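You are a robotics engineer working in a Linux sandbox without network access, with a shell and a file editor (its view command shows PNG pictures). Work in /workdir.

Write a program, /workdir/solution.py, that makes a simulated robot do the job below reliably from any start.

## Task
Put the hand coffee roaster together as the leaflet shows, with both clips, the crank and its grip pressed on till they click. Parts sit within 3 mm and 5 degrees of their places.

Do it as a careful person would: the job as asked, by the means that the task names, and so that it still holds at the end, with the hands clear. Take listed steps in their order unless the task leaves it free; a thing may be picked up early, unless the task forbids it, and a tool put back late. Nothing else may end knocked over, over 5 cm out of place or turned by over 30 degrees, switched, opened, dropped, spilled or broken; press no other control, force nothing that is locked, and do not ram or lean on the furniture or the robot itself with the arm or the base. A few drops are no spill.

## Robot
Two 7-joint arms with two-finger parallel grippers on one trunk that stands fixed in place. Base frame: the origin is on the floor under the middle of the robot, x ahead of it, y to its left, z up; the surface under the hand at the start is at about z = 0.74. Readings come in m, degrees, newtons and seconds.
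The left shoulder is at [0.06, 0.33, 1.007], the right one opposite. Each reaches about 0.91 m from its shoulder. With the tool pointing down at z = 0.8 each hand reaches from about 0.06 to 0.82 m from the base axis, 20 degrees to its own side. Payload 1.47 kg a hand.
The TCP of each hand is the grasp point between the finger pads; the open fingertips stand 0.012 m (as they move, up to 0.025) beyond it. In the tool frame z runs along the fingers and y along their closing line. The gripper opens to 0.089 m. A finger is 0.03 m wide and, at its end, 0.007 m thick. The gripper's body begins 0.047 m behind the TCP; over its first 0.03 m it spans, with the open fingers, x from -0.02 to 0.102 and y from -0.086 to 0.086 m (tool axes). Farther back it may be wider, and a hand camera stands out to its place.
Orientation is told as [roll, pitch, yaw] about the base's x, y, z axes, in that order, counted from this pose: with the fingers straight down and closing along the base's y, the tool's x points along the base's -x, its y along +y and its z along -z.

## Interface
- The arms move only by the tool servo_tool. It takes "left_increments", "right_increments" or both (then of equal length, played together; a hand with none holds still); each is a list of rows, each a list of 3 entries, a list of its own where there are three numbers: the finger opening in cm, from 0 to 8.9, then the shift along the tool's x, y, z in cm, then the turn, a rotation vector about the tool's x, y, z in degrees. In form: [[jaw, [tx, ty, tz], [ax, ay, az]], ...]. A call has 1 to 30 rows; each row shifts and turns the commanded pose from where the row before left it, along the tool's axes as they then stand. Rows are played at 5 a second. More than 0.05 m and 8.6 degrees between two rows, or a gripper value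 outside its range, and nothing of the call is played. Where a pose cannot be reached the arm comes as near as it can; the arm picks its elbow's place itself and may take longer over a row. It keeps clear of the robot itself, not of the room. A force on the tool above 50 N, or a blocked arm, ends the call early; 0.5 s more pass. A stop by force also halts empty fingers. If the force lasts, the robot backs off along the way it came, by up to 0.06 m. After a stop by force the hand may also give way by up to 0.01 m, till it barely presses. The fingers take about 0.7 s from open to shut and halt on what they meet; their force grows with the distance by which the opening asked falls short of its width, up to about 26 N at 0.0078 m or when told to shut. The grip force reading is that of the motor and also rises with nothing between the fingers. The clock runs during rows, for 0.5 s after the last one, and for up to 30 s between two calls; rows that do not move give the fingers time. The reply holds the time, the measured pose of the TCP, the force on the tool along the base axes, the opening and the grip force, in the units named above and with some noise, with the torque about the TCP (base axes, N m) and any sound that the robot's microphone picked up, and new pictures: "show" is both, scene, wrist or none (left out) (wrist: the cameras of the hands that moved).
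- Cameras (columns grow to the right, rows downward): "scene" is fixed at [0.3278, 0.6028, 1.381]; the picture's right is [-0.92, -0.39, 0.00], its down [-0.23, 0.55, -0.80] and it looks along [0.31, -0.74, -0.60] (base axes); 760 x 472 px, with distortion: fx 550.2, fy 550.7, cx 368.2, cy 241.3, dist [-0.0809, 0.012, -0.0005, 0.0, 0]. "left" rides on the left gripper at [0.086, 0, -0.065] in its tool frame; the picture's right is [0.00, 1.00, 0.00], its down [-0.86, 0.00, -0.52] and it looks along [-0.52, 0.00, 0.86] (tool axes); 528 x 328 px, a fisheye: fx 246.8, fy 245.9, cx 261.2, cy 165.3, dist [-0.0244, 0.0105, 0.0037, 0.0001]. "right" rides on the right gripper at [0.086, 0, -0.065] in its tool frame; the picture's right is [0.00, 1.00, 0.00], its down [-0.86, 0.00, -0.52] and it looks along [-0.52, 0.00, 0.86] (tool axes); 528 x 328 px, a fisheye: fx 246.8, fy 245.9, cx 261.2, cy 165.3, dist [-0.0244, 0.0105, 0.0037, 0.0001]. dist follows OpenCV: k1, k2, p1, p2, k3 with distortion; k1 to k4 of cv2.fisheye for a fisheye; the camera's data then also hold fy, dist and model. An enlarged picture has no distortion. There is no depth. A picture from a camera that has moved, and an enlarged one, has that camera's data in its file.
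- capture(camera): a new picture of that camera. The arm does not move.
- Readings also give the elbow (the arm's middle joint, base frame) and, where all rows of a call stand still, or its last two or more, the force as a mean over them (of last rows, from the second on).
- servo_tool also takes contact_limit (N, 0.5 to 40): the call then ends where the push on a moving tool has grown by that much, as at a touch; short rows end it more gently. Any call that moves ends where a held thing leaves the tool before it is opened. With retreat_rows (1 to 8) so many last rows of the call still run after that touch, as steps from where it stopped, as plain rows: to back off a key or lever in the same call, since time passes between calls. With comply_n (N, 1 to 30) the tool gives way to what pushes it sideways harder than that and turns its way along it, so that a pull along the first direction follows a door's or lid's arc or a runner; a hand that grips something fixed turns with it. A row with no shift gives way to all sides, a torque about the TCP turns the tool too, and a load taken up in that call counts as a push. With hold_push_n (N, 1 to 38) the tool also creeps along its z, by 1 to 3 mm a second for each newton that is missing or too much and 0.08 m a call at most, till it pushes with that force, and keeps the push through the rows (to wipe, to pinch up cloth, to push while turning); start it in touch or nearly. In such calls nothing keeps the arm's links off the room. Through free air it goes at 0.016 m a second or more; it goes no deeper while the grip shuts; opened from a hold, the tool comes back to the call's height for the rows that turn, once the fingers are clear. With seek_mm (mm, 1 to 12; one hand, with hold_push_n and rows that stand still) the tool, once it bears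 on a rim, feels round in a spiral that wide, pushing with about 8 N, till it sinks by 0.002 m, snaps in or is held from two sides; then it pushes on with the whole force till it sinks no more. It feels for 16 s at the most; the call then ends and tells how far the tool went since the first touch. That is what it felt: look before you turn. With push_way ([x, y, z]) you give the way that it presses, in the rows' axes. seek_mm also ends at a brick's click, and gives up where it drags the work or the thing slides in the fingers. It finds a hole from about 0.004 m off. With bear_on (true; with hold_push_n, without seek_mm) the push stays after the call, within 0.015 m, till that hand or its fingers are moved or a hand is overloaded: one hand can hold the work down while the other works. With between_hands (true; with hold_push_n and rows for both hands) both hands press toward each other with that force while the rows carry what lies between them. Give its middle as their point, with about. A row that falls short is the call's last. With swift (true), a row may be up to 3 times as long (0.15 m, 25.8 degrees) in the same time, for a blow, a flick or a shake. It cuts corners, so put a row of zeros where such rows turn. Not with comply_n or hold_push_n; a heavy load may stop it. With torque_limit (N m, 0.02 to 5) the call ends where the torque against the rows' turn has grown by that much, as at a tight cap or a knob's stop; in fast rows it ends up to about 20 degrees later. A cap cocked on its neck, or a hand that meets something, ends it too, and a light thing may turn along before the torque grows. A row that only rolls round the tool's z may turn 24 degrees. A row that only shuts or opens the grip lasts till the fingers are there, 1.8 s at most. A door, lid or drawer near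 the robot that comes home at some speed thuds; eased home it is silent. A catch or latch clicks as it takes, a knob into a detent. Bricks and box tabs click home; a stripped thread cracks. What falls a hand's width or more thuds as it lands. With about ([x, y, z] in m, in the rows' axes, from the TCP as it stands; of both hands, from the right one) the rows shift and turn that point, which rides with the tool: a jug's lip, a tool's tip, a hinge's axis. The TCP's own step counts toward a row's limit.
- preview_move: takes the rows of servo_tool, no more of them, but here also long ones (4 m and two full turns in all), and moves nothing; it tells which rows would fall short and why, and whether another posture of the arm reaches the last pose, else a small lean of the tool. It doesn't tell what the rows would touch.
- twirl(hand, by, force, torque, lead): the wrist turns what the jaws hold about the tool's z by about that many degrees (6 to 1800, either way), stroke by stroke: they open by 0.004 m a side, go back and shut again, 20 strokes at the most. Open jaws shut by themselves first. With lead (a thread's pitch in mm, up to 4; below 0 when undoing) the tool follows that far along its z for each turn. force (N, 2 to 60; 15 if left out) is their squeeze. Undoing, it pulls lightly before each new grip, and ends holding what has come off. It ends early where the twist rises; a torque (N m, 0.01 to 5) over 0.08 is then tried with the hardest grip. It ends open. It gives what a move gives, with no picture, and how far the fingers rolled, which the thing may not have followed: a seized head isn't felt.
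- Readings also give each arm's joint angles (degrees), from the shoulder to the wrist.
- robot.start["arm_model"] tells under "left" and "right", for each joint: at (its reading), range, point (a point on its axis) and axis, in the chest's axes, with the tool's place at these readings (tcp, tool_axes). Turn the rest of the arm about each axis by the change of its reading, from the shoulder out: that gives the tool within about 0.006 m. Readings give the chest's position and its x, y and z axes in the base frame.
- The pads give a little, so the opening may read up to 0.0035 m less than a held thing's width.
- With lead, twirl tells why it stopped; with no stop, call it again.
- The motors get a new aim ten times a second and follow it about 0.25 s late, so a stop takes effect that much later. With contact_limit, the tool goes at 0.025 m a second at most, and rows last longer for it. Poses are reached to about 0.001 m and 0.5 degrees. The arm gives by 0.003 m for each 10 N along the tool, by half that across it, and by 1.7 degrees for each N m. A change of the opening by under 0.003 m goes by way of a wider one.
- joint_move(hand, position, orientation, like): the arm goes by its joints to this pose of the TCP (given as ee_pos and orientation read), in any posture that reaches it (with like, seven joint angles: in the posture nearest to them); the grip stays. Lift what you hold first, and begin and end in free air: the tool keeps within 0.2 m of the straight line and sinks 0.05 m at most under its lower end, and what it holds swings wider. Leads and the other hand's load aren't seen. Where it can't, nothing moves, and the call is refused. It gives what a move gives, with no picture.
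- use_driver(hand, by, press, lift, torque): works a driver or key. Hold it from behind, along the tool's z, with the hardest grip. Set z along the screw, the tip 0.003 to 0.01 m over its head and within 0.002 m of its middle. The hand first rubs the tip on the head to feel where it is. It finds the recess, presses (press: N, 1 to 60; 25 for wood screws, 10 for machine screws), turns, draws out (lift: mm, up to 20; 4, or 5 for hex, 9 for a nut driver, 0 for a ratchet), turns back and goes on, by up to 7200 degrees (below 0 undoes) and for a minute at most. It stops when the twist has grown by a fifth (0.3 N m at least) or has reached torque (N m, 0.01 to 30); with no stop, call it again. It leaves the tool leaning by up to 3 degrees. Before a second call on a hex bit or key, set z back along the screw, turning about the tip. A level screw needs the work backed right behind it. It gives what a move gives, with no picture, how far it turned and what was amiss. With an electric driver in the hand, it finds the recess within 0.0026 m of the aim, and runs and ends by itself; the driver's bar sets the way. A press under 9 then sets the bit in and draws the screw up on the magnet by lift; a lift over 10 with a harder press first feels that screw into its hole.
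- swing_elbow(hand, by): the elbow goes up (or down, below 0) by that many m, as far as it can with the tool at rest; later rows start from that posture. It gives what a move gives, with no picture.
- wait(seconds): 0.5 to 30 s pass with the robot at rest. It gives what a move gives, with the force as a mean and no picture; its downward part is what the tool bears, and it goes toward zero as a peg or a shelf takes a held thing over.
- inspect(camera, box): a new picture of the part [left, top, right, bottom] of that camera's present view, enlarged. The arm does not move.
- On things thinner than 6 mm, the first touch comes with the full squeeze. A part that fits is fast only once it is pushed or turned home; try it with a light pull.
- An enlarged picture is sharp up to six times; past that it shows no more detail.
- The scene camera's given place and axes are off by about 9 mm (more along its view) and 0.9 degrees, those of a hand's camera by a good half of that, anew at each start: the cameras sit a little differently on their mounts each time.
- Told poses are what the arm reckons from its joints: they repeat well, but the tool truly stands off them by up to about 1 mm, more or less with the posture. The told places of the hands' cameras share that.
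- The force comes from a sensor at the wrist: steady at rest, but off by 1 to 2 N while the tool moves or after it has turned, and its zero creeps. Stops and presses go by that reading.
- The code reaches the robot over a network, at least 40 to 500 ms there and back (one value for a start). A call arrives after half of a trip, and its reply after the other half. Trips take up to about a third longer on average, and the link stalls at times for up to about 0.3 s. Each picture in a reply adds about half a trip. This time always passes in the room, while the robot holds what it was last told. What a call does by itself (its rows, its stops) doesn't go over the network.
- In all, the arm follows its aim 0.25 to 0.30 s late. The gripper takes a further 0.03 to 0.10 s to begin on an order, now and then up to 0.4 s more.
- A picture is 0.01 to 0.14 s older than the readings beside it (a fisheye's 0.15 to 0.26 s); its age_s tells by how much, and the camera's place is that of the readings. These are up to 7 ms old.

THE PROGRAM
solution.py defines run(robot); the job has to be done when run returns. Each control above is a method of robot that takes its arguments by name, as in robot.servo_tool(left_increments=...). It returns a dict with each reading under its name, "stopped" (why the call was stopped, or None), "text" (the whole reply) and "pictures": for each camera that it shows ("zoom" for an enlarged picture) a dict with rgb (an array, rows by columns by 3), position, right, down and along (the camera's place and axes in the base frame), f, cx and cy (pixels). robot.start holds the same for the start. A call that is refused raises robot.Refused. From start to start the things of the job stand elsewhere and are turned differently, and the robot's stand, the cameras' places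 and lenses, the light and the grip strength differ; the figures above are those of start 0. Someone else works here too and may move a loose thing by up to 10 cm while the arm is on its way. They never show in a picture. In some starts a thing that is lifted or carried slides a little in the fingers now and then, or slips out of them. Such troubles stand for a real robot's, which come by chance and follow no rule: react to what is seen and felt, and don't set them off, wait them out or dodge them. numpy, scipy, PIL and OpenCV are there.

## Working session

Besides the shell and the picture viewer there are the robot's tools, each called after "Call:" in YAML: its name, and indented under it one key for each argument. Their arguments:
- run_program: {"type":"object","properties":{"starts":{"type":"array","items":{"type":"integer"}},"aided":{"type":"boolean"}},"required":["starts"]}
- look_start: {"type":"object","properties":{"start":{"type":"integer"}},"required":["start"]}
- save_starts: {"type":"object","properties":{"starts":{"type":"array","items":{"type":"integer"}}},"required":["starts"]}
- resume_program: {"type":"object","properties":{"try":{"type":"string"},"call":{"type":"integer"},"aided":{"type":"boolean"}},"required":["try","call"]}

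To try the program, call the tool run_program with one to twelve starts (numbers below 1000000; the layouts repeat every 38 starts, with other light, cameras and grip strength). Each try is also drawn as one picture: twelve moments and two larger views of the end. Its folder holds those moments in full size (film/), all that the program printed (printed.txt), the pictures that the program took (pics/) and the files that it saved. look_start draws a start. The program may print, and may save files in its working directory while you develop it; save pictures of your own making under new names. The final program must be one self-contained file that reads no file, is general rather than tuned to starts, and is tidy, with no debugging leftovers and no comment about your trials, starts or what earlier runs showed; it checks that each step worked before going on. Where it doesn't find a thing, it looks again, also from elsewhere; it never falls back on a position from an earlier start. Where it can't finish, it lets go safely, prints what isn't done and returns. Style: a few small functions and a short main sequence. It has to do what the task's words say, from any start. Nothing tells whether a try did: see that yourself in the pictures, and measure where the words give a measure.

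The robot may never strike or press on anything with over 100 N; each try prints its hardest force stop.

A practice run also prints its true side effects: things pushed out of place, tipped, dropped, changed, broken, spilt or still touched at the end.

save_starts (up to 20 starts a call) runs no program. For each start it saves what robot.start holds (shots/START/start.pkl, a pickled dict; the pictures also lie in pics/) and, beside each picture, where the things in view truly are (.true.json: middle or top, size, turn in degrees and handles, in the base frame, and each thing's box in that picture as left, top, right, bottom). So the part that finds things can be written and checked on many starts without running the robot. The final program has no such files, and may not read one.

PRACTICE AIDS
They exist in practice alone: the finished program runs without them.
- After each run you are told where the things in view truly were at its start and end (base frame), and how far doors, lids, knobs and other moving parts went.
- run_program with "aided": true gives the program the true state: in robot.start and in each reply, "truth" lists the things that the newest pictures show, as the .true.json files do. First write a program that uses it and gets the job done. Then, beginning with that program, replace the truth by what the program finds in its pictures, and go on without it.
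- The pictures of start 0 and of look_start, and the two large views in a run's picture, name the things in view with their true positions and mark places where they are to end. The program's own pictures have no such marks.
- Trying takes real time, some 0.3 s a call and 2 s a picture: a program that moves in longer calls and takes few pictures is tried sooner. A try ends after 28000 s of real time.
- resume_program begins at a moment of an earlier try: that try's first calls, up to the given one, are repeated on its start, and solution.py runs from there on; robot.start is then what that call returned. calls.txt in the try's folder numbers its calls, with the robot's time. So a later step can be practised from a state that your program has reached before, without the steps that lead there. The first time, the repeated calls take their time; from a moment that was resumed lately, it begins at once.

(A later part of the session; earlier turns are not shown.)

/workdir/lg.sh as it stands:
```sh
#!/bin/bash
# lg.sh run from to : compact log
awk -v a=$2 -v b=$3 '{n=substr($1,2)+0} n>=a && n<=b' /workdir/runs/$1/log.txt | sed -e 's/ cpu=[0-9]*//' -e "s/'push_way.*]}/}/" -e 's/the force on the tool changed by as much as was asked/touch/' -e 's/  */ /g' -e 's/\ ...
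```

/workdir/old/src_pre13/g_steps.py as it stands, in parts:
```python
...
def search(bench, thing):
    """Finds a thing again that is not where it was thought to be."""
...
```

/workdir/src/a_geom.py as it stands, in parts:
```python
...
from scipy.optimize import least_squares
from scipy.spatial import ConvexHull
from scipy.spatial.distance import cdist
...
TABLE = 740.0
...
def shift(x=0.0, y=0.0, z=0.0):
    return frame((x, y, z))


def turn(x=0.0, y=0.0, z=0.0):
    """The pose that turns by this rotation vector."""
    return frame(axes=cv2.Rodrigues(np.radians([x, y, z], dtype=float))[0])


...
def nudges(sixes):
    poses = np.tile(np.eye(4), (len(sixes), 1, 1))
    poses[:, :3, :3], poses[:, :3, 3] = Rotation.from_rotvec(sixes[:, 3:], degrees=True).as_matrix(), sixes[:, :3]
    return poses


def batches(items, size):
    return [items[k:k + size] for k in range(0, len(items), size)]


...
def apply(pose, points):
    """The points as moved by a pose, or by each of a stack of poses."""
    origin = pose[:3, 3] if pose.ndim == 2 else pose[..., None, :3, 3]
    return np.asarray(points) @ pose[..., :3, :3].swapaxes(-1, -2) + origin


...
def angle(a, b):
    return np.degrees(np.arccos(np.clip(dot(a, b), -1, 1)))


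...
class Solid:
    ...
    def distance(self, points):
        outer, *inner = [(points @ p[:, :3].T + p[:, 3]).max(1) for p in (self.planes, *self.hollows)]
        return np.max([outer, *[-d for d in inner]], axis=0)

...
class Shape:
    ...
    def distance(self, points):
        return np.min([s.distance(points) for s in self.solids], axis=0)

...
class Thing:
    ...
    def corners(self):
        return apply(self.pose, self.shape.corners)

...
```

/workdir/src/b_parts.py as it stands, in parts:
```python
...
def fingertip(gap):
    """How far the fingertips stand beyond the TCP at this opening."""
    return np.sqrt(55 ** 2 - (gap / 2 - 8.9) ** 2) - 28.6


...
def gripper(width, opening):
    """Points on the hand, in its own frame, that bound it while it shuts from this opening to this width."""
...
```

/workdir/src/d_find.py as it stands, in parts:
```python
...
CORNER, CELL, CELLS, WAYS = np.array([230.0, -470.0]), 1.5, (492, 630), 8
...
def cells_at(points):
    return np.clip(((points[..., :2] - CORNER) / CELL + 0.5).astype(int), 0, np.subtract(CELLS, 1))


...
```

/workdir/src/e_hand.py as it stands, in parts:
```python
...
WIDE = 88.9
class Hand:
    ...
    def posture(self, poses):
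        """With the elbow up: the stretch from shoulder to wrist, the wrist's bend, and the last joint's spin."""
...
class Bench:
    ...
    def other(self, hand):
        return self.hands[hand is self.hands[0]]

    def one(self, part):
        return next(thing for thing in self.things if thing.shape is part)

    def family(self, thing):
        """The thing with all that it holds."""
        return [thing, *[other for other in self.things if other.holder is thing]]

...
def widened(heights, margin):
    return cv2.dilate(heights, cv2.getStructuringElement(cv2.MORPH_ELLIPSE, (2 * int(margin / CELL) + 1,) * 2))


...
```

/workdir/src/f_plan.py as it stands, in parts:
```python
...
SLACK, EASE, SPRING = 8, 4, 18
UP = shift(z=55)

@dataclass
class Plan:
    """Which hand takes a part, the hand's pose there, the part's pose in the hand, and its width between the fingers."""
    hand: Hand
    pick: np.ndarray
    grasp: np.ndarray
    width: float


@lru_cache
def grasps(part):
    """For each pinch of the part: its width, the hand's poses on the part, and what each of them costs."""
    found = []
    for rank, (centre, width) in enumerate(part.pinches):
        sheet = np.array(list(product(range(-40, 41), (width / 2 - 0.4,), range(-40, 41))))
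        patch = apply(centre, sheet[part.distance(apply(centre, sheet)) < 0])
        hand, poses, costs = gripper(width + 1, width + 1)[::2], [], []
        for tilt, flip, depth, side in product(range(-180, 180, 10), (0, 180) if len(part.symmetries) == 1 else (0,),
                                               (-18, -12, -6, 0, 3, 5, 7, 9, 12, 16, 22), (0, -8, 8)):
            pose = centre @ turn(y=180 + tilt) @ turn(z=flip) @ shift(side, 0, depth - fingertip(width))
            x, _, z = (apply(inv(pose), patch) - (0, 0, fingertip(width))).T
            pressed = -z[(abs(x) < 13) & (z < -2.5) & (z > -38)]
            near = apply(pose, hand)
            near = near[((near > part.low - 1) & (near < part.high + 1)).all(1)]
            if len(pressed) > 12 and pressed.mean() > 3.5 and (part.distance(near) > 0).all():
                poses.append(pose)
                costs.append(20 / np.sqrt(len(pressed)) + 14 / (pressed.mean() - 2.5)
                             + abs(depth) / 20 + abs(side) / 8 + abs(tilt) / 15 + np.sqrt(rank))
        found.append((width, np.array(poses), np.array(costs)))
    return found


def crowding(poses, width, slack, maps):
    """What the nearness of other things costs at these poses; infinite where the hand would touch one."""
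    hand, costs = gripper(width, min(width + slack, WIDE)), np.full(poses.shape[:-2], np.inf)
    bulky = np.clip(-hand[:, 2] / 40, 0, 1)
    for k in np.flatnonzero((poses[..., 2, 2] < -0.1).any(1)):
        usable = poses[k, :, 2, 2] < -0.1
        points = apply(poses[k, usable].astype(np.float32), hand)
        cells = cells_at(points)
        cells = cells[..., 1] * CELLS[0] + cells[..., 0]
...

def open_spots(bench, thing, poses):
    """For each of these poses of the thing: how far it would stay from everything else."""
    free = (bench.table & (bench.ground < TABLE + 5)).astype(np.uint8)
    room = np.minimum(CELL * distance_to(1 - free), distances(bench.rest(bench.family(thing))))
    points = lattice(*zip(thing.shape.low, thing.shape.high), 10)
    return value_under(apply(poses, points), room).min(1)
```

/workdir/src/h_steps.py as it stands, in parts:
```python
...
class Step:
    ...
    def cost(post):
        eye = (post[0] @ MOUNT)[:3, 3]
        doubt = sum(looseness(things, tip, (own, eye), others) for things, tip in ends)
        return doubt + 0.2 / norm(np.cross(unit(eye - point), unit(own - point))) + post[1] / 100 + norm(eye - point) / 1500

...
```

```bash
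cd /workdir && sed -n 150,240p src/z_dev.py; cat src/z_drop.py; cat mock.py; cat ds.py t63.py t64.py t65.py
```

```text
            after(out, *a, **k)
        return out
    return g


_NAMES = {'base': BASE, 'pan': PAN, 'cup': CUP, 'wick': WICK, 'flame': RING, 'lid': LID, 'stand': STAND, 'shield': SHIELD, 'bearing': BEARING,
          'steel drum': DRUM, 'crank grip': GRIP, 'keeper clip': CLIP, 'roaster crank': CRANK}


def _true(part):
    out = []
    for t in _S['now'] or []:
        if 'mill' not in t['name'] and any(k in t['name'] and p is part for k, p in _NAMES.items()):
            c = 1000 * np.array(t['centre'])
            thing = Thing(part, shift(*c) @ turn(z=t['yaw'] + 90 * (part is DRUM)) @ shift(*-part.middle))
            thing.tilt = abs(t['tilt'] - 90 * (part is DRUM))
            out.append(thing)
    return out


def _tell_truth(bench, thing):
    c = _true(thing.shape)
    if c:
        t = min(c, key=lambda t: norm(t.middle - thing.middle))
        _log('  TRUE', thing.shape.name, 'minus believed', t.middle - thing.middle, 'tilt', t.tilt, 'yaw', round(heading(t.pose)), round(heading(thing.pose)))


def _trouble(self, text):
    Exception.__init__(self, text)
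    _log('  TROUBLE', '<'.join(f.name for f in traceback.extract_stack()[-2:-7:-1] if f.name != 'g'), ':', text)
    print(_S['n'], text)


Trouble.__init__ = _trouble
_appraise = appraise


def appraise(views, thing, others, reach=3):
    score, pose = _appraise(views, thing, others, reach)
    who = [f.name for f in traceback.extract_stack()[-2:-6:-1] if f.name[0] != '<' and f.name != 'g'][0]
    if who != 'find' or len(views) < 4 or score > 0.27:
        _S['v'] += 1
        _log('  APP', _S['v'], who, thing.shape.name, len(views), 'views %.2f at' % score, apply(pose, thing.shape.middle), 'up %.2f' % pose[2, 2], 'moved', apply(pose, thing.shape.middle) - thing.middle)
        if 0 < len(views) < 4:
            cv2.imwrite(f"reg{_S['v']:03d}.jpg", np.hstack([cv2.resize(_overlay(v, [thing], others, pose @ inv(thing.pose)), (528, 528)) for v in views[:2]]))
    return score, pose


check_seated = _traced(check_seated, None, lambda o, b, h, s, t: _log('  astray', t.astray))
insert = _traced(insert, None, lambda o, b, h, s: _log('  inserted; short %.1f' % o, 'clicked', h.clicked))
align = _traced(align, None, lambda o, b, h, s: _log('  GOAL', o[:3, 3], offset(o @ DOWN)[3:], 'slide', offset(h.grasp @ inv(h.taken))))
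locate = _traced(locate, lambda b, t, *a: _log('  LOCATE', t.shape.name, t.middle, 'true', [(c.middle, c.tilt) for c in _true(t.shape)]), lambda o, b, t, *a: _tell_truth(b, t))
relay = _traced(relay, lambda b, t, *a: _log('  RELAY', t.shape.name), lambda o, b, t, *a: _tell_truth(b, t))
fit_part = _traced(fit_part, None, lambda o, b, s, t, a: _tell_truth(b, t))
do_step = _traced(do_step, lambda b, s, *a: _snapshot(([i for i, x in enumerate(LEAFLET) if x is s][0], s.part.name)))
take_stock = _traced(take_stock, None, lambda o, b: [(_log('  stock', t.shape.name, t.middle, round(heading(t.pose))), _tell_truth(b, t)) for t in b.things])
set_up_base = _traced(set_up_base, None, lambda o, b, a: _log('  corr', [offset(h.correction).round(2).tolist() for h in b.hands], 'base', b.base.pose[:3, 3], heading(b.base.pose)))
pick_up = _traced(pick_up, lambda b, t, c: _log('  plan', t.shape.name, c.hand.side, 'w', c.width, 'grasp', offset(inv(c.grasp) @ DOWN), 'posture', np.array(c.hand.posture(c.pick))))
_RNG = np.random.default_rng()
_close_on = close_on


def close_on(hand, pose, width):
    _close_on(hand, pose, width)
    if sys._getframe(1).f_code.co_name == 'pick_up' and _RNG.random() < _S.get('chance', 0):
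        _S['drop'] = f'{hand.side}_increments', int(_RNG.integers(1, 24))


_run = run


def run(robot):
    robot = _Proxy(robot)
    try:
        if _RESUME:
            bench, (k, _) = _restore(robot, _RESUME)
            for step in LEAFLET[k:_UNTIL]:
                do_step(bench, step)
        else:
            _run(robot)
    except Exception:
        print(traceback.format_exc()[-900:])
    finally:
        pickle.dump(_S['truth'], open('truth.pkl', 'wb'))
        pickle.dump(_S.get('calls'), open('calls.pkl', 'wb'))
        _log('END')


_do_step = do_step
_seat_of = seat_of
_S['skip'] = []
_K = [0, 0, 1, 2, 5, 5, 7, 7, 9, 11, 3, 12][int(os.getcwd().split('start')[-1].split('/')[0]) % 12 if 'start' in os.getcwd() else _RNG.integers(12)]


def seat_of(bench, step):
    return _seat_of(bench, step) if takers(bench, step) else bench.base.pose @ step.seat


def _sample(bench, step, k):
    thing = min((t for t in bench.things if t.shape is step.part and t.holder is not bench.base and t not in _S['skip']), key=lambda t: t.middle[0])
    _S['skip'].append(thing)
    _S['chance'], _S['tag'] = 1, None
    try:
        hand = take(bench, step, thing, 0)
        place = seat_of(bench, step) @ shift(z=step.drop) @ inv(hand.grasp)
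        travel(bench, hand, backing(bench, step, step.entry + (55 if step.sideways else 25)) @ place)
        _S['drop'] = f'{hand.side}_increments', 0
        hand.move(hand.pose, rests=2)
        check_hold(hand)
    except Trouble as trouble:
        if 'slipped' not in str(trouble):
            return free_hands(bench)
    free_hands(bench)
    point = np.r_[thing.middle[:2], TABLE + 20]
    look = Hand.look

    def both(hand, target, radius):
        _S['tag'] = (k, bench.things.index(thing), 'wide')
        view = look(hand, target, radius)
        known = [t for t in bench.things if t is not thing and t.shape is thing.shape]
        seen = [c for c in _true(thing.shape) if all(norm(c.middle - t.middle) > 8 for t in known)]
        if seen:
            _S['seen'] = seen[0]
            _S['tag'] = (k, bench.things.index(thing), 'close')
            look(hand, seen[0].middle, thing.shape.radius + 35)
        return view

    _S['seen'], Hand.look = None, both
    try:
        look_around(bench, point, 150)
    finally:
        Hand.look = look
    c = _S['seen']
    _log('  SAMPLE', k, thing.shape.name, 'lost at', thing.middle, 'true', (c.middle, c.tilt) if c else None)
    thing.pose = shift(*(c.middle if c else point) - thing.shape.middle) if not c or c.tilt > 5 else c.pose


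def do_step(bench, step):
    k = [i for i, x in enumerate(LEAFLET) if x is step][0]
    if k < _K:
        return _do_step(bench, step)
    _snapshot((k, step.part.name))
    with suppress(Trouble):
        _sample(bench, step, k)
# kinematic mock with stubbed vision: finds Python errors and planning dead ends
exec(open('t32.py').read())
import sys,random,traceback
class Mock:
    class Refused(Exception): pass
    def __init__(s,start=0):
        s.start=pickle.load(open(f'/workdir/shots/{start}/start.pkl','rb'));s.r=dict(s.start);s.bench=None;s.n=0
        s.p={h:Hand(s,h).pose for h in('left','right')}
        s.noise=np.random.randint(100,110,(132,132,3)).astype(np.uint8)
    def reply(s,text=''):
        s.n+=1
        for h,p in s.p.items():
            s.r[h+'_ee_pos']=(p[:3,3]/1000).tolist();s.r[h+'_orientation']=Rotation.from_matrix((p@DOWN)[:3,:3]).as_euler('xyz',degrees=True).tolist()
        s.r['text']=text;s.r['stopped']=None;return dict(s.r)
    def servo_tool(s,**k):
        for i,h in enumerate(('left','right')):
            for jaw,t,a in k.get(h+'_increments',[]):
                assert norm(t)<5.01 and norm(a)<8.6,(t,a)
                s.p[h]=s.p[h]@nudge(np.r_[10*np.array(t),a]);s.r[h+'_finger_gap']=(jaw/100 or s.bench.hands[i].width/1000)
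        who=[f.name for f in traceback.extract_stack()]
        return s.reply('snap' if 'press' in who and 'hold_drum' not in who and random.random()<(.3 if 'tap' in who else .07) else '')
    def joint_move(s,hand,position,orientation,like):
        s.p[hand]=frame(1000*np.array(position),Rotation.from_euler('xyz',orientation,degrees=True).as_matrix())@DOWN;s.r[hand+'_joint angles']=like;return s.reply()
    def inspect(s,camera,box):
        c=s.p[camera]@MOUNT
        return dict(pictures=dict(zoom=dict(rgb=s.noise,f=80,cx=66,cy=66,position=c[:3,3]/1000,right=c[:3,0],down=c[:3,1],along=c[:3,2])))
P=0
def register(views,things,others,spread,freedom,pivot=None): return np.eye(4),(.8 if random.random()>P else .1)
def appraise(views,thing,others,reach=3): return (.6 if random.random()>P else .1),thing.pose
_ti=Exception.__init__
def _t(self,x): _ti(self,x);print('   T:',x)
Trouble.__init__=_t
def setup(run,k=0):
    b,tag=restore(sorted(glob.glob(f'runs/{run}/state*.pkl'))[k]);m=Mock();m.bench=b;b.hands=[Hand(m,h) for h in('left','right')]
    b.table=(XS>300)&(YS>-400)&(b.ground<TABLE+60)
    for h in b.hands: h.unfold(h.spun(shift(310,420*h.sign,1000)@DOWN,-120*h.sign))
    return b,m
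if __name__=='__main__':
    P=float(sys.argv[1])
    for run in sys.argv[2:]:
        b,m=setup(run);t=time.time()
        for step in LEAFLET:
            if any(x.shape is step.part for x in b.things):
                do_step(b,step);print(step.part.name,m.n,'%.0f'%(time.time()-t),end='; ',flush=True)
        print()
# data set of practice drops from run 015
exec(open('t32.py').read())
import re,sys
def samples(s):
    run=f'015_start{s}';V=load_views(run,lambda d:d.get('tag'));st=load_state(run,0);out=[]
    log={int(m[1]):m for m in re.finditer(r'SAMPLE (\d+) (.*) lost at \[(.*?)\] true (.*)',open(f'runs/{run}/log.txt').read())}
    for k,m in log.items():
        wide=[v for v in V if v.tag[0]==k and v.tag[2]=='wide' and v.who=='both'];close=[v for v in V if v.tag[0]==k and v.tag[2]=='close' and v.who=='both']
        if not wide: continue
        t=[float(x) for x in re.findall(r'-?\d+\.?\d*',m[4])]
        b=Bench(FakeRobot());b.things=wide[0].things;b.base=b.things[0];b.ground=st['ground'].astype(np.float32);b.table=st['table']
        out.append(dict(s=s,k=k,wide=wide,close=close,bench=b,i=wide[0].tag[1],lost=np.array(m[3].split(),float),true=np.array(t[:3]) if t else None,tilt=t[3] if t else None))
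    return out
exec(open('ds.py').read())
exec(os.environ.get('SET',''))
def tilt_of(shape,pose):
    t=angle(pose[:3,0 if shape is DRUM else 2],np.array([0,0,1.]));return abs(t-90) if shape is DRUM else t
def errs(th,poses,d):
    m=apply(poses,th.shape.middle[None])[:,0];e=norm(m-d['true'],axis=1);te=np.array([abs(tilt_of(th.shape,p)-d['tilt']) for p in poses])
    if th.shape in (WICK,SHIELD): te=np.minimum(te,np.array([abs(180-tilt_of(th.shape,p)-d['tilt']) for p in poses]))
    return e,te
def known(s,b):
    f=f'ds_{s}.pkl';return pickle.load(open(f,'rb')) if os.path.exists(f) else {}
if __name__=='__main__' and not globals().get('LIB'):
  for s in map(int,sys.argv[1:]):
    res={};out={}
    for d in samples(s):
        b=d['bench'];th=b.things[d['i']]
        for i,p in res.items(): b.things[i].pose=p
        if d['true'] is None: continue
        t0=time.process_time();others=b.rest([th]);row=f"{s} {d['k']} {th.shape.name[:7]} {len(d['wide'])}v z{d['true'][2]-740:.0f} t{d['tilt']:.0f}"
        for views,c,sp in ((d['wide'],np.r_[d['lost'][:2],760],70),(d['close'],d['true']+(3,-3,0),10)):
            if not views: continue
            poses,sc=hunt(views,th.shape,others,b.heights([th]),b.table,c,sp);e,te=errs(th,poses,d);sc/=len(views)
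            ok=np.flatnonzero((e<5)&(te<12)) if sp<20 else np.flatnonzero(e<12)
            row+=f" | rank {ok[0] if len(ok) else None} top {sc[0]:.2f} e {e[0]:.0f} {te[0]:.0f}"+(f" true {sc[ok[0]]:.2f}" if len(ok) and ok[0] else '')
            out[d['k'],sp]=poses,sc
        print(row,'cpu %.0f'%(time.process_time()-t0),flush=True)
        if len(ok): res[d['i']]=poses[ok[0]].astype(float)
    pickle.dump((res,out),open(f'ds_{s}.pkl','wb'))
LIB=1;exec(open('t63.py').read())
bad=0;n=0;out={}
for s in map(int,sys.argv[1:]):
    res,H=known(s,None);done=[]
    for d in samples(s):
        b=d['bench'];th=b.things[d['i']]
        for i in done:
            if i in res: b.things[i].pose=res[i]
        done.append(d['i'])
        if (d['k'],10) not in H: continue
        t0=time.process_time();others=b.rest([th]);poses=H[d['k'],10][0]
        c=distinct(th.shape,poses,0.3*th.shape.radius)[:10]
        f=sorted((appraise(d['close'],Thing(th.shape,p),others,2,5) for p in c),key=first,reverse=True)
        P=np.array([p for _,p in f]);e,te=errs(th,P,d);ok=np.flatnonzero((e<4)&(te<10));out[d['k']]=f
        no=np.flatnonzero((e>6)|(te>25))
        print('OK ' if len(ok) and ok[0]==0 else 'BAD',s,d['k'],th.shape.name[:7],f"z{d['true'][2]-740:.0f} t{d['tilt']:.0f} top {f[0][0]:.2f} e {e[0]:.1f} {te[0]:.0f}",f"true {f[ok[0]][0]:.2f}" if len(ok) else 'none',f"false {f[no[0]][0]:.2f} e {e[no[0]]:.0f} {te[no[0]]:.0f}" if len(no) else '','cpu %.0f'%(time.process_time()-t0),flush=True)
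    pickle.dump(out,open(f'ap_{s}.pkl','wb'));out={}
LIB=1;exec(open('t63.py').read())
R=[]
for s in (12,0,2,9,15,18,16,5,10,13,17,19):
    res,H=known(s,None);A=pickle.load(open(f'ap_{s}.pkl','rb'));done=[]
    for d in samples(s):
        b=d['bench'];th=b.things[d['i']]
        for i in done:
            if i in res: b.things[i].pose=res[i]
        done.append(d['i'])
        if d['k'] not in A: continue
        f=A[d['k']];P=np.array([p for _,p in f]);e,te=errs(th,P,d)
        N=np.array([sum(len(v.edges([Thing(th.shape,p)],b.rest([th]))[0]) for v in d['close']) for p in P])
        R.append((s,d['k'],th.shape.name,np.array([x for x,_ in f]),N,(e<4.5)&(te<20)))
pickle.dump(R,open('R.pkl','wb'))
for a,m in ((0,0),(.3,0),(.5,0),(.7,0),(1,0),(1,.15),(1,.25),(.5,.15)):
    bad=[f'{s}:{k}{n[:4]}' for s,k,n,sc,N,ok in R if ok.any() and not ok[((sc-m)*N**a).argmax()]]
    print(a,m,len(bad),bad)
for s,k,n,sc,N,ok in R:
    if n[:4] in('chaf','burn','flam') and ok.any(): print(s,k,n,sc[:3],N[:3],ok[:3])
```

```bash
cd /workdir && cat t68.py; cat t67.py
```

```text
exec(open('mock.py').read().split("if __name__")[0])
b,m=setup('011_start14',0)
def test(part,i,j):
    th=b.one(part);th.holder=None;keep=b.things;b.things=[b.base,th];A=attitudes(part)
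    src=shift(450,-200)@turn(z=30)@turned(part,A[i])[0];maps=obstacles(b,th,src);out=[]
    for lean in (0,15,25):
        best=(99,)
        for w,poses,costs in grasps(part):
            G=part.symmetries[:,None]@poses;c=crowding(src@G,w,SLACK,maps)+np.minimum(*[h.strain(src@G) for h in b.hands]);ok=np.isfinite(c).any(0)
            if not ok.any(): continue
            for ax in ((1,0),(-1,0),(0,1),(0,-1))[:4 if lean else 1]:
                dst=shift(450,-200)@turned(part,turn(*lean*np.array(ax))@A[j])[0]
                E=(dst@part.symmetries[:,None]@poses[ok]).reshape(-1,4,4);E=E[E[:,2,2]<-.1]
                if not len(E): continue
                need=(TABLE+2.3-apply(E,gripper(w,w+4))[...,2].min(1)).clip(0)
                st=np.min([b.hands[1].strain(shift(450,-200)@turn(z=y)@shift(-450,200)@E) for y in range(0,360,45)],0)
                need[np.isinf(st)]=99;k=need.argmin();best=min(best,(round(need[k],1),w,int(angle(E[k,:3,2],np.array([0,0,-1])))))
        out.append(best)
    print(part.name,i,'->',j,[tuple(map(float,o)) for o in out]);b.things=keep
for a in ((CRANK,1,0),(CRANK,4,0),(BEARING,1,0),(BEARING,2,0),(CLIP,1,0),(CLIP,2,0),(CLIP,3,1),(RING,2,1),(PAN,3,2),(PAN,1,0),(STAND,2,0)): test(*a)
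# relay planning from each stable attitude, in the open
exec(open('mock.py').read().split("if __name__")[0])
b,m=setup('011_start14',0);names=sys.argv[1:]
for step in LEAFLET:
    part=step.part
    if part.name[:4] not in names: continue
    names.remove(part.name[:4]);th=b.one(part);keep=th.pose;th.holder=None
    t0=time.time();print(part.name,[len(p) for _,p,_ in grasps(part)],'%.0fs'%(time.time()-t0))
    A=attitudes(part)
    for i,a in list(enumerate(A))[1:]:
        th.pose=shift(450,-200)@turn(z=30)@turned(part,a)[0];row=[]
        b.things=[b.base,th]
        for c in (A[:1] if abs(a[2,2]+1)>.3 else A[:-1]):
            ok='-'
            for up,yaw in product((0,5,10),range(0,360,90)):
                if plan(b,b.hands,th,th.pose,shift(450,-200,up)@turn(z=yaw)@turned(part,c)[0]): ok=up;break
            row.append(ok)
        print('  ',i,a[2,:3].round(2),row)
    b,m=setup('011_start14',0)
```

```bash
cd /workdir && cp -r src old/src_016pre && W=230 ./lg.sh 015_start13 299 308; echo; W=230 ./lg.sh 015_start17 113 122; echo; W=200 ./lg.sh 015_start2 424 431; cat t32.py
```

```text
[299 t=824] APP 61 confirm rack 1 views 0.49 at [692.5 252.9 799.1] up 1.00 moved [-0. -0.4 0. ]
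[300 t=825] servo l 2 p [747.6 254.9 881.7] [-0.1 -0.2 91.9] F [-0.1 -0.3 -0.7] gap 16.1 0.0 
[301 t=827] servo l 6 {cl: 5} p [748. 255.1 859.4] [0.2 0.2 92.4] F [-0.2 -0.1 0.1] gap 16.1 0.0 
[302 t=828] servo l 2 p [748. 255.1 859.4] [0. -0.2 91.9] F [0.1 0. 0.2] gap 16.1 0.0 
[303 t=829] servo l 2 p [748. 255. 859.3] [0. -0.2 91.9] F [0. -0.3 0.1] gap 7.9 28.2 
[304 t=831] servo l 4 p [748.5 254.8 913.3] [0. -0.2 91.9] F [0.1 -0.1 -1.6] gap 7.9 27.8 
[304 t=831] DROPPED FOR PRACTICE
[305 t=833] servo l 23 p [747.2 254.9 966.5] [-0.1 -0.2 91.9] F [0.2 -0.2 -1.2] gap 7.9 27.7 STOP 
[305 t=833] TROUBLE travel<_sample<do_step<run<run : the left hand does not get to its place
[306 t=835] servo l 6 p [748. 254.8 915. ] [0. -0.2 91.9] F [0.1 0. -1.1] gap 7.9 28.3 
[307 t=837] servo l 5 {cl: 6} p [747.5 255. 879. ] [0. -0.2 91.9] F [0.1 -0.4 -1.3] gap 7.9 27.2 
[308 t=840] servo l 11 {cl: 4} p [748. 255.1 859.2] [-0.1 -0.2 91.9] F [0.3 0.1 0. ] gap 7.9 28.2 STOP stopped in row 11 (left hand): touch; 

[113 t=339] servo l 30 p [370.8 293. 1032. ] [0.2 -0.2 151.4] F [1.6 0.2 -1.1] gap 88.9 0.2 
[114 t=342] servo l 13 p [408.7 213.9 1051.3] [0.3 -0.1 71.6] F [0.8 0.2 -1.2] gap 88.9 0.1 
[116 t=345] servo l 12 p [676.9 211.4 1050.3] [-0.2 0.1 79.1] F [1. -0.2 -1.1] gap 88.9 0.0 
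[118 t=348] servo l 9 p [628.3 53. 1049.4] [-0.1 0.2 64.1] F [0.8 0.1 -1.3] gap 88.9 0.0 left hand out of reach, approached as far as the arm can: row 6 (row 6: joint 1 at its end (1 is at the shoulder); short by 0.013 m and 1.0 d
[119 t=348] servo l 3 p [627.1 50.9 1049.5] [-0.1 0.2 64.1] F [0.9 0.1 -0.7] gap 88.9 0.0 left hand out of reach, approached as far as the arm can: row 1 (row 1: joint 1 at its end (1 is at the shoulder); short by 0.01 m and 1.0 d
[119 t=348] TROUBLE travel<overlook<survey<take_stock : the left hand does not get to its place
[120 t=351] servo l 11 p [381.9 30.1 1049.5] [-0.2 -0.3 46.9] F [1.1 -0.1 -0.6] gap 88.9 0.0 
[122 t=355] servo l 15 p [311.6 419.8 1000.7] [0.2 0. 109.7] F [1. 0. -1.3] gap 88.9 0.0 

[424 t=994] servo r 19 p [552.8 -108.4 955.5] [-0.1 0.2 -119.7] F [0.2 0.1 -0.1] gap 88.0 0.0 
[427 t=1000] servo r 21 p [552.2 -166.5 954.8] [0. 0. 119.9] F [0.2 0.3 -0.1] gap 88.0 0.1 
[429 t=1000] SAMPLE 13 clip lost at [558.3 -137.5 861.3] true (array([517., -143., 749.]), 0)
[429 t=1000] ===== (14, 'crank')
[429 t=1000] RELAY crank
[429 t=1000] TROUBLE relay<take<_sample<do_step : the fingers do not get at the crank
[429 t=1000] ===== (15, 'grip')
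[429 t=1000] plan grip right w 22 grasp [-1.7 0.5 40.2 -1.3 -9.9 -15. ] posture [402.5 35.9 -72.9]
[430 t=1023] servo r 9 p [470.8 -93.2 835. ] [0.1 -9.9 120. ] F [0.1 0.1 -0.1] gap 30.1 0.1 
[431 t=1023] APP 84 confirm grip 1 views 0.41 at [469.3 -91. 757.8] up 1.00 moved [-0.3 0.3 0.2]
exec(open('dev2.py').read())
class FakeRobot:
    def __init__(s,start=0): s.start=pickle.load(open(f'/workdir/shots/{start}/start.pkl','rb'))
def restore(path):
    state,b=pickle.load(open(path,'rb')),Bench(FakeRobot())
    b.things=[Thing(PARTS[n],p) for n,p,_ in state['things']]
    for t,(_,_,h) in zip(b.things,state['things']): t.holder=None if h is None else b.things[h]
    b.base,b.ground=b.things[0],state['ground'].astype(np.float32)
    return b,state['tag']
def show(bench,path='/workdir/v/a.png'):
    h=bench.heights([]);im=cv2.applyColorMap(np.clip((h-740)*2,0,255).astype(np.uint8),cv2.COLORMAP_JET)
    for t in bench.things:
        c=cells_at(t.middle);cv2.putText(im,t.shape.name[:5],(int(c[0])+8,int(c[1])),0,.4,(255,255,255))
    return im
```

```bash
cd /workdir && grep -h SAMPLE runs/015_start*/log.txt | python3 -c "
import sys,re,collections,math
D=collections.defaultdict(list)
for l in sys.stdin:
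    m=re.search(r'SAMPLE (\d+) (.*) lost at \[(.*?)\] true (.*)',l);t=[float(x) for x in re.findall(r'-?\d+\.?\d*',m[4])];p=list(map(float,m[3].split()))
    D[m[2]].append('t%d z%d d%d'%(t[3],t[2]-740,math.hypot(t[0]-p[0],t[1]-p[1])) if t else '-')
for k,v in D.items(): print(k,'|'.join(v))
"
```

```text
chaff pan t0 z11 d15|t0 z21 d1|t3 z36 d11
burner cup t0 z24 d7|t0 z28 d1|t16 z35 d10|t0 z28 d1
wick t180 z9 d96|t180 z9 d101|t0 z8 d62|t0 z26 d0|t0 z26 d1
flame ring t24 z43 d3|t0 z43 d0|t0 z43 d1|t0 z7 d7|t0 z43 d0|t0 z7 d1
snuffer lid t120 z32 d46|t0 z11 d85|t0 z54 d3|t30 z38 d5|t0 z11 d7|t0 z46 d2
wind shield t4 z36 d0|t11 z45 d52|t11 z45 d1|t89 z15 d172|t90 z20 d71|t2 z32 d1|t90 z1 d53|t2 z32 d36|t0 z36 d1|t11 z45 d1|t5 z32 d2|t78 z7 d55|-|t102 z17 d119|t90 z1 d30|t4 z32 d3|t0 z36 d0|t10 z45 d1|t3 z51 d1|t90 z1 d37|t3 z32 d9|t90 z1 d43
bearing block t0 z36 d4|t0 z36 d0|t0 z36 d0|t90 z7 d84|t0 z36 d1|t0 z8 d23|t0 z36 d1|t0 z36 d30|t0 z8 d59|t90 z7 d21|t57 z129 d18|t0 z8 d0|t0 z8 d18|t0 z106 d1|t90 z7 d94|t116 z24 d28|t0 z8 d35|t90 z7 d67|t180 z8 d53|t0 z8 d134|t0 z36 d0
drum t0 z32 d2|-|t0 z28 d31|-|-|-|-|-|-|t0 z27 d111|t0 z33 d66|t0 z33 d5
clip t180 z9 d46|t0 z9 d12|t0 z53 d12|t0 z9 d116|t90 z8 d66|t0 z53 d6|t0 z9 d0|t0 z9 d1|t180 z9 d53|t90 z8 d86|t180 z9 d141|t112 z47 d27|t153 z32 d12|t0 z9 d4|t0 z124 d2|t0 z124 d0|t0 z9 d18|t180 z9 d54|t0 z9 d41|t0 z9 d23|t90 z8 d128|t0 z9 d13|t0 z9 d26
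crank t90 z9 d36|t0 z13 d4|t90 z9 d58|t90 z9 d31|t90 z9 d53|t151 z14 d110|t90 z9 d15|t0 z13 d47|t90 z9 d16|t90 z9 d37|t90 z9 d55
grip -|-|-|-|-|-|-|-|-|-|-
stand t0 z62 d2|t0 z56 d24|t71 z21 d15|t0 z76 d28|t0 z62 d27|t69 z23 d36|t0 z62 d57|-|t93 z14 d290|t3 z66 d1|t0 z62 d1|t0 z62 d3|-|t106 z19 d56|t90 z4 d82
```

```bash
cd /workdir && python3 - <<'EOF'
import re
p='src/f_plan.py';s=open(p).read()
a=s.index('@dataclass\nclass Plan');b=s.index('def open_spots')
new='''@dataclass
class Plan:
    """Which hand takes a part, the hand's pose there, the part's pose in the hand, its width there, and where it goes."""
    hand: Hand
    pick: np.ndarray
    grasp: np.ndarray
    width: float
    target: np.ndarray = None


@lru_cache
def grasps(part):
    """The poses in which a hand can hold the part, the widths between its fingers, and what each grasp costs."""
    found = []
    for rank, (centre, width) in enumerate(part.pinches):
        sheet = np.array(list(product(range(-40, 41), (width / 2 - 0.4,), range(-40, 41))))
        patch, hand = apply(centre, sheet[part.distance(apply(centre, sheet)) < 0]), gripper(width + 1, width + 1)[::2]
        for tilt, flip, depth, side in product(range(-180, 180, 10), (0, 180) if len(part.symmetries) == 1 else (0,),
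                                               (-18, -12, -6, 0, 3, 5, 7, 9, 12, 16, 22), (0, -8, 8)):
            pose = centre @ turn(y=180 + tilt) @ turn(z=flip) @ shift(side, 0, depth - fingertip(width))
            x, _, z = (apply(inv(pose), patch) - (0, 0, fingertip(width))).T
            pressed = -z[(abs(x) < 13) & (z < -2.5) & (z > -38)]
            near = apply(pose, hand)
            near = near[((near > part.low - 1) & (near < part.high + 1)).all(1)]
            if len(pressed) > 12 and pressed.mean() > 3.5 and (part.distance(near) > 0).all():
                found.append((pose, width, 20 / np.sqrt(len(pressed)) + 14 / (pressed.mean() - 2.5)
                              + abs(depth) / 20 + abs(side) / 8 + abs(tilt) / 15 + np.sqrt(rank)))
    return [np.array(column) for column in zip(*found)]


def obstacles(bench, thing):
    """Charts of the heights of all else, widened by several margins; beside a flat thing the fingers may feel for the table."""
    heights = bench.heights(bench.family(thing))
    heights[heights < TABLE + 2] = min(TABLE + 1.5, thing.corners[:, 2].max() - 10)
    return [(margin, widened(heights, margin)) for margin in (1.5, 4.5, 9, 18)]


def crowding(poses, hand, maps):
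    """What the nearness of other things costs these points of a hand at each pose; infinite where they would touch one."""
    points, bulky = apply(poses.astype(np.float32), hand), np.clip(-hand[:, 2] / 40, 0, 1)
    cells = cells_at(points) @ (1, CELLS[0])
    touches = [(heights.ravel()[cells] + 0.8 + margin * bulky > points[..., 2]).any(1) for margin, heights in maps]
    return np.where(touches[0], np.inf, np.sum(touches[1:], axis=0))


def access(hand, part, pose, maps, slacks, hover, among=True):
    """The hand's poses on the part at this pose, by symmetry and grasp, and what it costs to get to each from the hover."""
    poses, widths, _ = grasps(part)
    ends, openings = (pose @ part.symmetries)[:, None] @ poses, np.minimum(widths + slacks, WIDE)
    costs, able = np.full(ends.shape[:2], np.inf), (ends[..., 2, 2] < -0.1) & among
    costs[able] = np.maximum(hand.strain(ends[able]), hand.strain(hover @ ends[able]))
    for width, opening in set(zip(widths, openings)):
        for some in batches(np.argwhere(np.isfinite(costs) & (widths == width)), 300):
            costs[tuple(some.T)] += crowding(ends[tuple(some.T)], gripper(width, opening), maps)
    return ends, costs


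def picking(hand, thing, maps, doubt):
    """For each grasp: the hand's handiest pose on the thing as it lies, and the cost; doubt varies it."""
    ends, costs = access(hand, thing.shape, thing.pose, maps, SLACK, UP)
    leverage = abs(np.cross(thing.middle - apply(ends, [(0, 0, 20)])[..., 0, :], ends[..., :3, 1])[..., 2])
    costs += leverage / 20 + abs(hand.posture(ends)[2] - hand.posture(hand.pose)[2]) / 300 + doubt * np.random.random(costs.shape)
    return ends[costs.argmin(0), range(ends.shape[1])], costs.min(0) + grasps(thing.shape)[2]


def placing(hand, part, target, maps, hover, picks=None, among=True):
    """For each grasp: the part's pose in the hand that takes it to the target most handily after these picks, and the cost."""
    ends, costs = access(hand, part, target, maps, np.maximum(EASE, SPRING - grasps(part)[1]), hover, among)
    if picks is not None:
        able = np.nonzero(np.isfinite(costs))
        costs[able] += abs(hand.posture(ends[able])[2] - hand.posture(picks[able[1]])[2]) / 300
    return inv(ends[costs.argmin(0), range(ends.shape[1])]) @ target, costs.min(0)


def plan(bench, hands, thing, targets, hover=UP, doubt=0):
    """The cheapest way for one of these hands to take the thing to one of the targets, or None."""
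    maps, widths, options = obstacles(bench, thing), grasps(thing.shape)[1], [(np.inf, None)]
    for hand in hands:
        picks, pick_costs = picking(hand, thing, maps, doubt)
        for target in targets:
            held, costs = placing(hand, thing.shape, target, maps, hover, picks, np.isfinite(pick_costs))
            k = (pick_costs + costs).argmin()
            options.append((pick_costs[k] + costs[k], Plan(hand, picks[k], held[k], widths[k], target)))
    return min(options, key=first)[1]


def keep_apart(holds, widths):
    """Whether two hands with these poses on a part stay clear of each other, also as either one comes or goes."""
    own, others = [gripper(width, min(width + SPRING, WIDE)) for width in widths]
    for a, b in ((0, 0), (15, 0), (0, 15), (35, 0), (0, 35)):
        points = apply(inv(holds[0] @ shift(z=-a)) @ holds[1] @ shift(z=-b), others)
        depths = np.maximum(-np.minimum(points[:, 2], others[:, 2]), 0)
        if (tree_of(widths[0]).query(points, distance_upper_bound=40)[0] < 5 + depths / 12).any():
            return False
    return True


@lru_cache
def tree_of(width):
    return KDTree(gripper(width, min(width + SPRING, WIDE)))


def meeting(hands, holds):
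    """The part's handiest pose for two hands that hold it like this, each from its own side; and the cost."""
    poses, costs = shift(450, 0, 1000) @ nudges(np.c_[np.zeros((3000, 3)), Rotation.random(3000).as_rotvec(degrees=True)]), 0
    for hand, hold in zip(hands, holds):
        _, sideways, upward = (poses @ hold)[:, :3, 2].T
        strain = np.maximum(hand.strain(poses @ hold), hand.strain(poses @ hold @ shift(z=-60)))
        costs = costs + np.where((sideways * hand.sign < -0.45) & (upward < 0.15), strain, np.inf)
    return poses[costs.argmin()], costs.min()


def plan_swap(bench, hands, thing, target, hover, doubt):
    """How one hand can pick the thing up and pass it to one of these, which takes it to the target: two plans, or None."""
    maps, (poses, widths, costs), options = obstacles(bench, thing), grasps(thing.shape), []
    for giver, taker in ((bench.other(hand), hand) for hand in hands):
        picks, pick_costs = picking(giver, thing, maps, doubt)
        held, place_costs = placing(taker, thing.shape, target, maps, hover)
        weights = [np.exp(-some / 4) for some in (pick_costs, place_costs + costs)]
        if all(some.any() for some in weights):
            for a, b in zip(*[np.random.choice(len(some), 2500, p=some / some.sum()) for some in weights]):
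                grasp = inv(thing.shape.symmetries[np.random.randint(len(thing.shape.symmetries))] @ poses[a])
                options.append((pick_costs[a] + place_costs[b] + costs[b], Plan(giver, picks[a], grasp, widths[a]),
                                Plan(taker, None, held[b], widths[b])))
    for _, giving, taking in sorted(options, key=first):
        holds = inv(giving.grasp), inv(taking.grasp)
        if angle(holds[0][:3, 2], holds[1][:3, 2]) > 70 and keep_apart(holds, (giving.width, taking.width)):
            giving.target, cost = meeting((giving.hand, taking.hand), holds)
            if cost < 3:
                return giving, taking


'''
open(p,'w').write(s[:a]+new+s[b:])
p='src/a_geom.py';s=open(p).read()
s=s.replace('from scipy.spatial import ConvexHull','from scipy.spatial import ConvexHull, KDTree')
open(p,'w').write(s)
EOF
cat dev2.py | head -60
```

```text
import pickle,glob,time,json,os
for f in sorted(glob.glob('/workdir/src/[a-h]_*.py')): exec(compile(open(f).read(),f,'exec'))
from mont import mont
np.set_printoptions(precision=2,suppress=True,linewidth=170)
def draw(view,things,others=(),s=1,gamma=.7,color=(0,0,255),im=None):
    if im is None: im=cv2.resize((255*(view.picture['rgb'][...,::-1]/255.)**gamma).astype(np.uint8),None,fx=s,fy=s,interpolation=cv2.INTER_CUBIC)
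    if things:
        p,t=view.edges(things,others)
        for u in (view.pixels(p)+.5)*s-.5: cv2.circle(im,tuple(int(round(a*16)) for a in u),10,color,-1,cv2.LINE_AA,4)
    return im
NAMES={'base':BASE,'pan':PAN,'cup':CUP,'wick':WICK,'flame':RING,'lid':LID,'stand':STAND,'shield':SHIELD,'bearing':BEARING,'steel drum':DRUM,'keeper clip':CLIP,'roaster crank':CRANK}
def as_thing(t):
    k=[k for k in NAMES if k in t['name']]
    if not k or 'mill' in t['name']: return None
    p=NAMES[k[0]];c=1000*np.array(t['centre']);return Thing(p,shift(c[0],c[1],740+{STAND:6,SHIELD:6,DRUM:33}.get(p,0))@turn(z=t['yaw']+90*(p is DRUM))@shift(-p.middle[0]))
def truth(s):
    out={}
    for f in glob.glob(f'/workdir/shots/{s}/pics/*.true.json'):
        for t in json.load(open(f))['things']:
            if as_thing(t): out[(t['name'],tuple(t['centre']))]=as_thing(t)
    return list(out.values())
def tiles(j,s):
    g,C=pickle.load(open('/workdir/fing2.pkl','rb'));L=pickle.load(open(f'/workdir/runs/007_start{s}/log.pkl','rb'))
    return [View(l['pic'],1000*l['gap'],nudge(C[2*j+(l['side']=='right')])) for l in L if l['name']=='tile']
PARTS={p.name:p for p in (*KIT,STAND,SHIELD,DRUM)}
def load_views(run,keep=lambda d:True):
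    out=[];f=open(f'/workdir/runs/{run}/views.pkl','rb')
    while True:
        try: d=pickle.load(f)
        except EOFError: return out
        if not keep(d): continue
        pic=dict(d['pic']);pic['rgb']=cv2.imdecode(pic['rgb'],1)
        v=View(pic,d['gap'],d['correction']);v.run=run;v.n,v.who,v.side,v.gap,v.grasp=d['n'],d['who'],d['side'],d['gap'],d['grasp']
        v.things=[Thing(PARTS[n],p) for n,p,_ in d['things']]
        for t,(_,_,h) in zip(v.things,d['things']): t.holder=None if h is None else v.things[h]
        v.held=None if d['held'] is None else v.things[d['held']]
        v.truth=d.get("truth");v.tag=d.get("tag");out.append(v)
def load_state(run,k=0):
    return pickle.load(open(sorted(glob.glob(f'/workdir/runs/{run}/state*.pkl'))[k],'rb'))
def grid(ims,n=3,path='/workdir/v/a.png'):
    ims=list(ims);ims+=[np.zeros_like(ims[0])]*(-len(ims)%n)
    cv2.imwrite(path,np.vstack([np.hstack(ims[k:k+n]) for k in range(0,len(ims),n)]))
```

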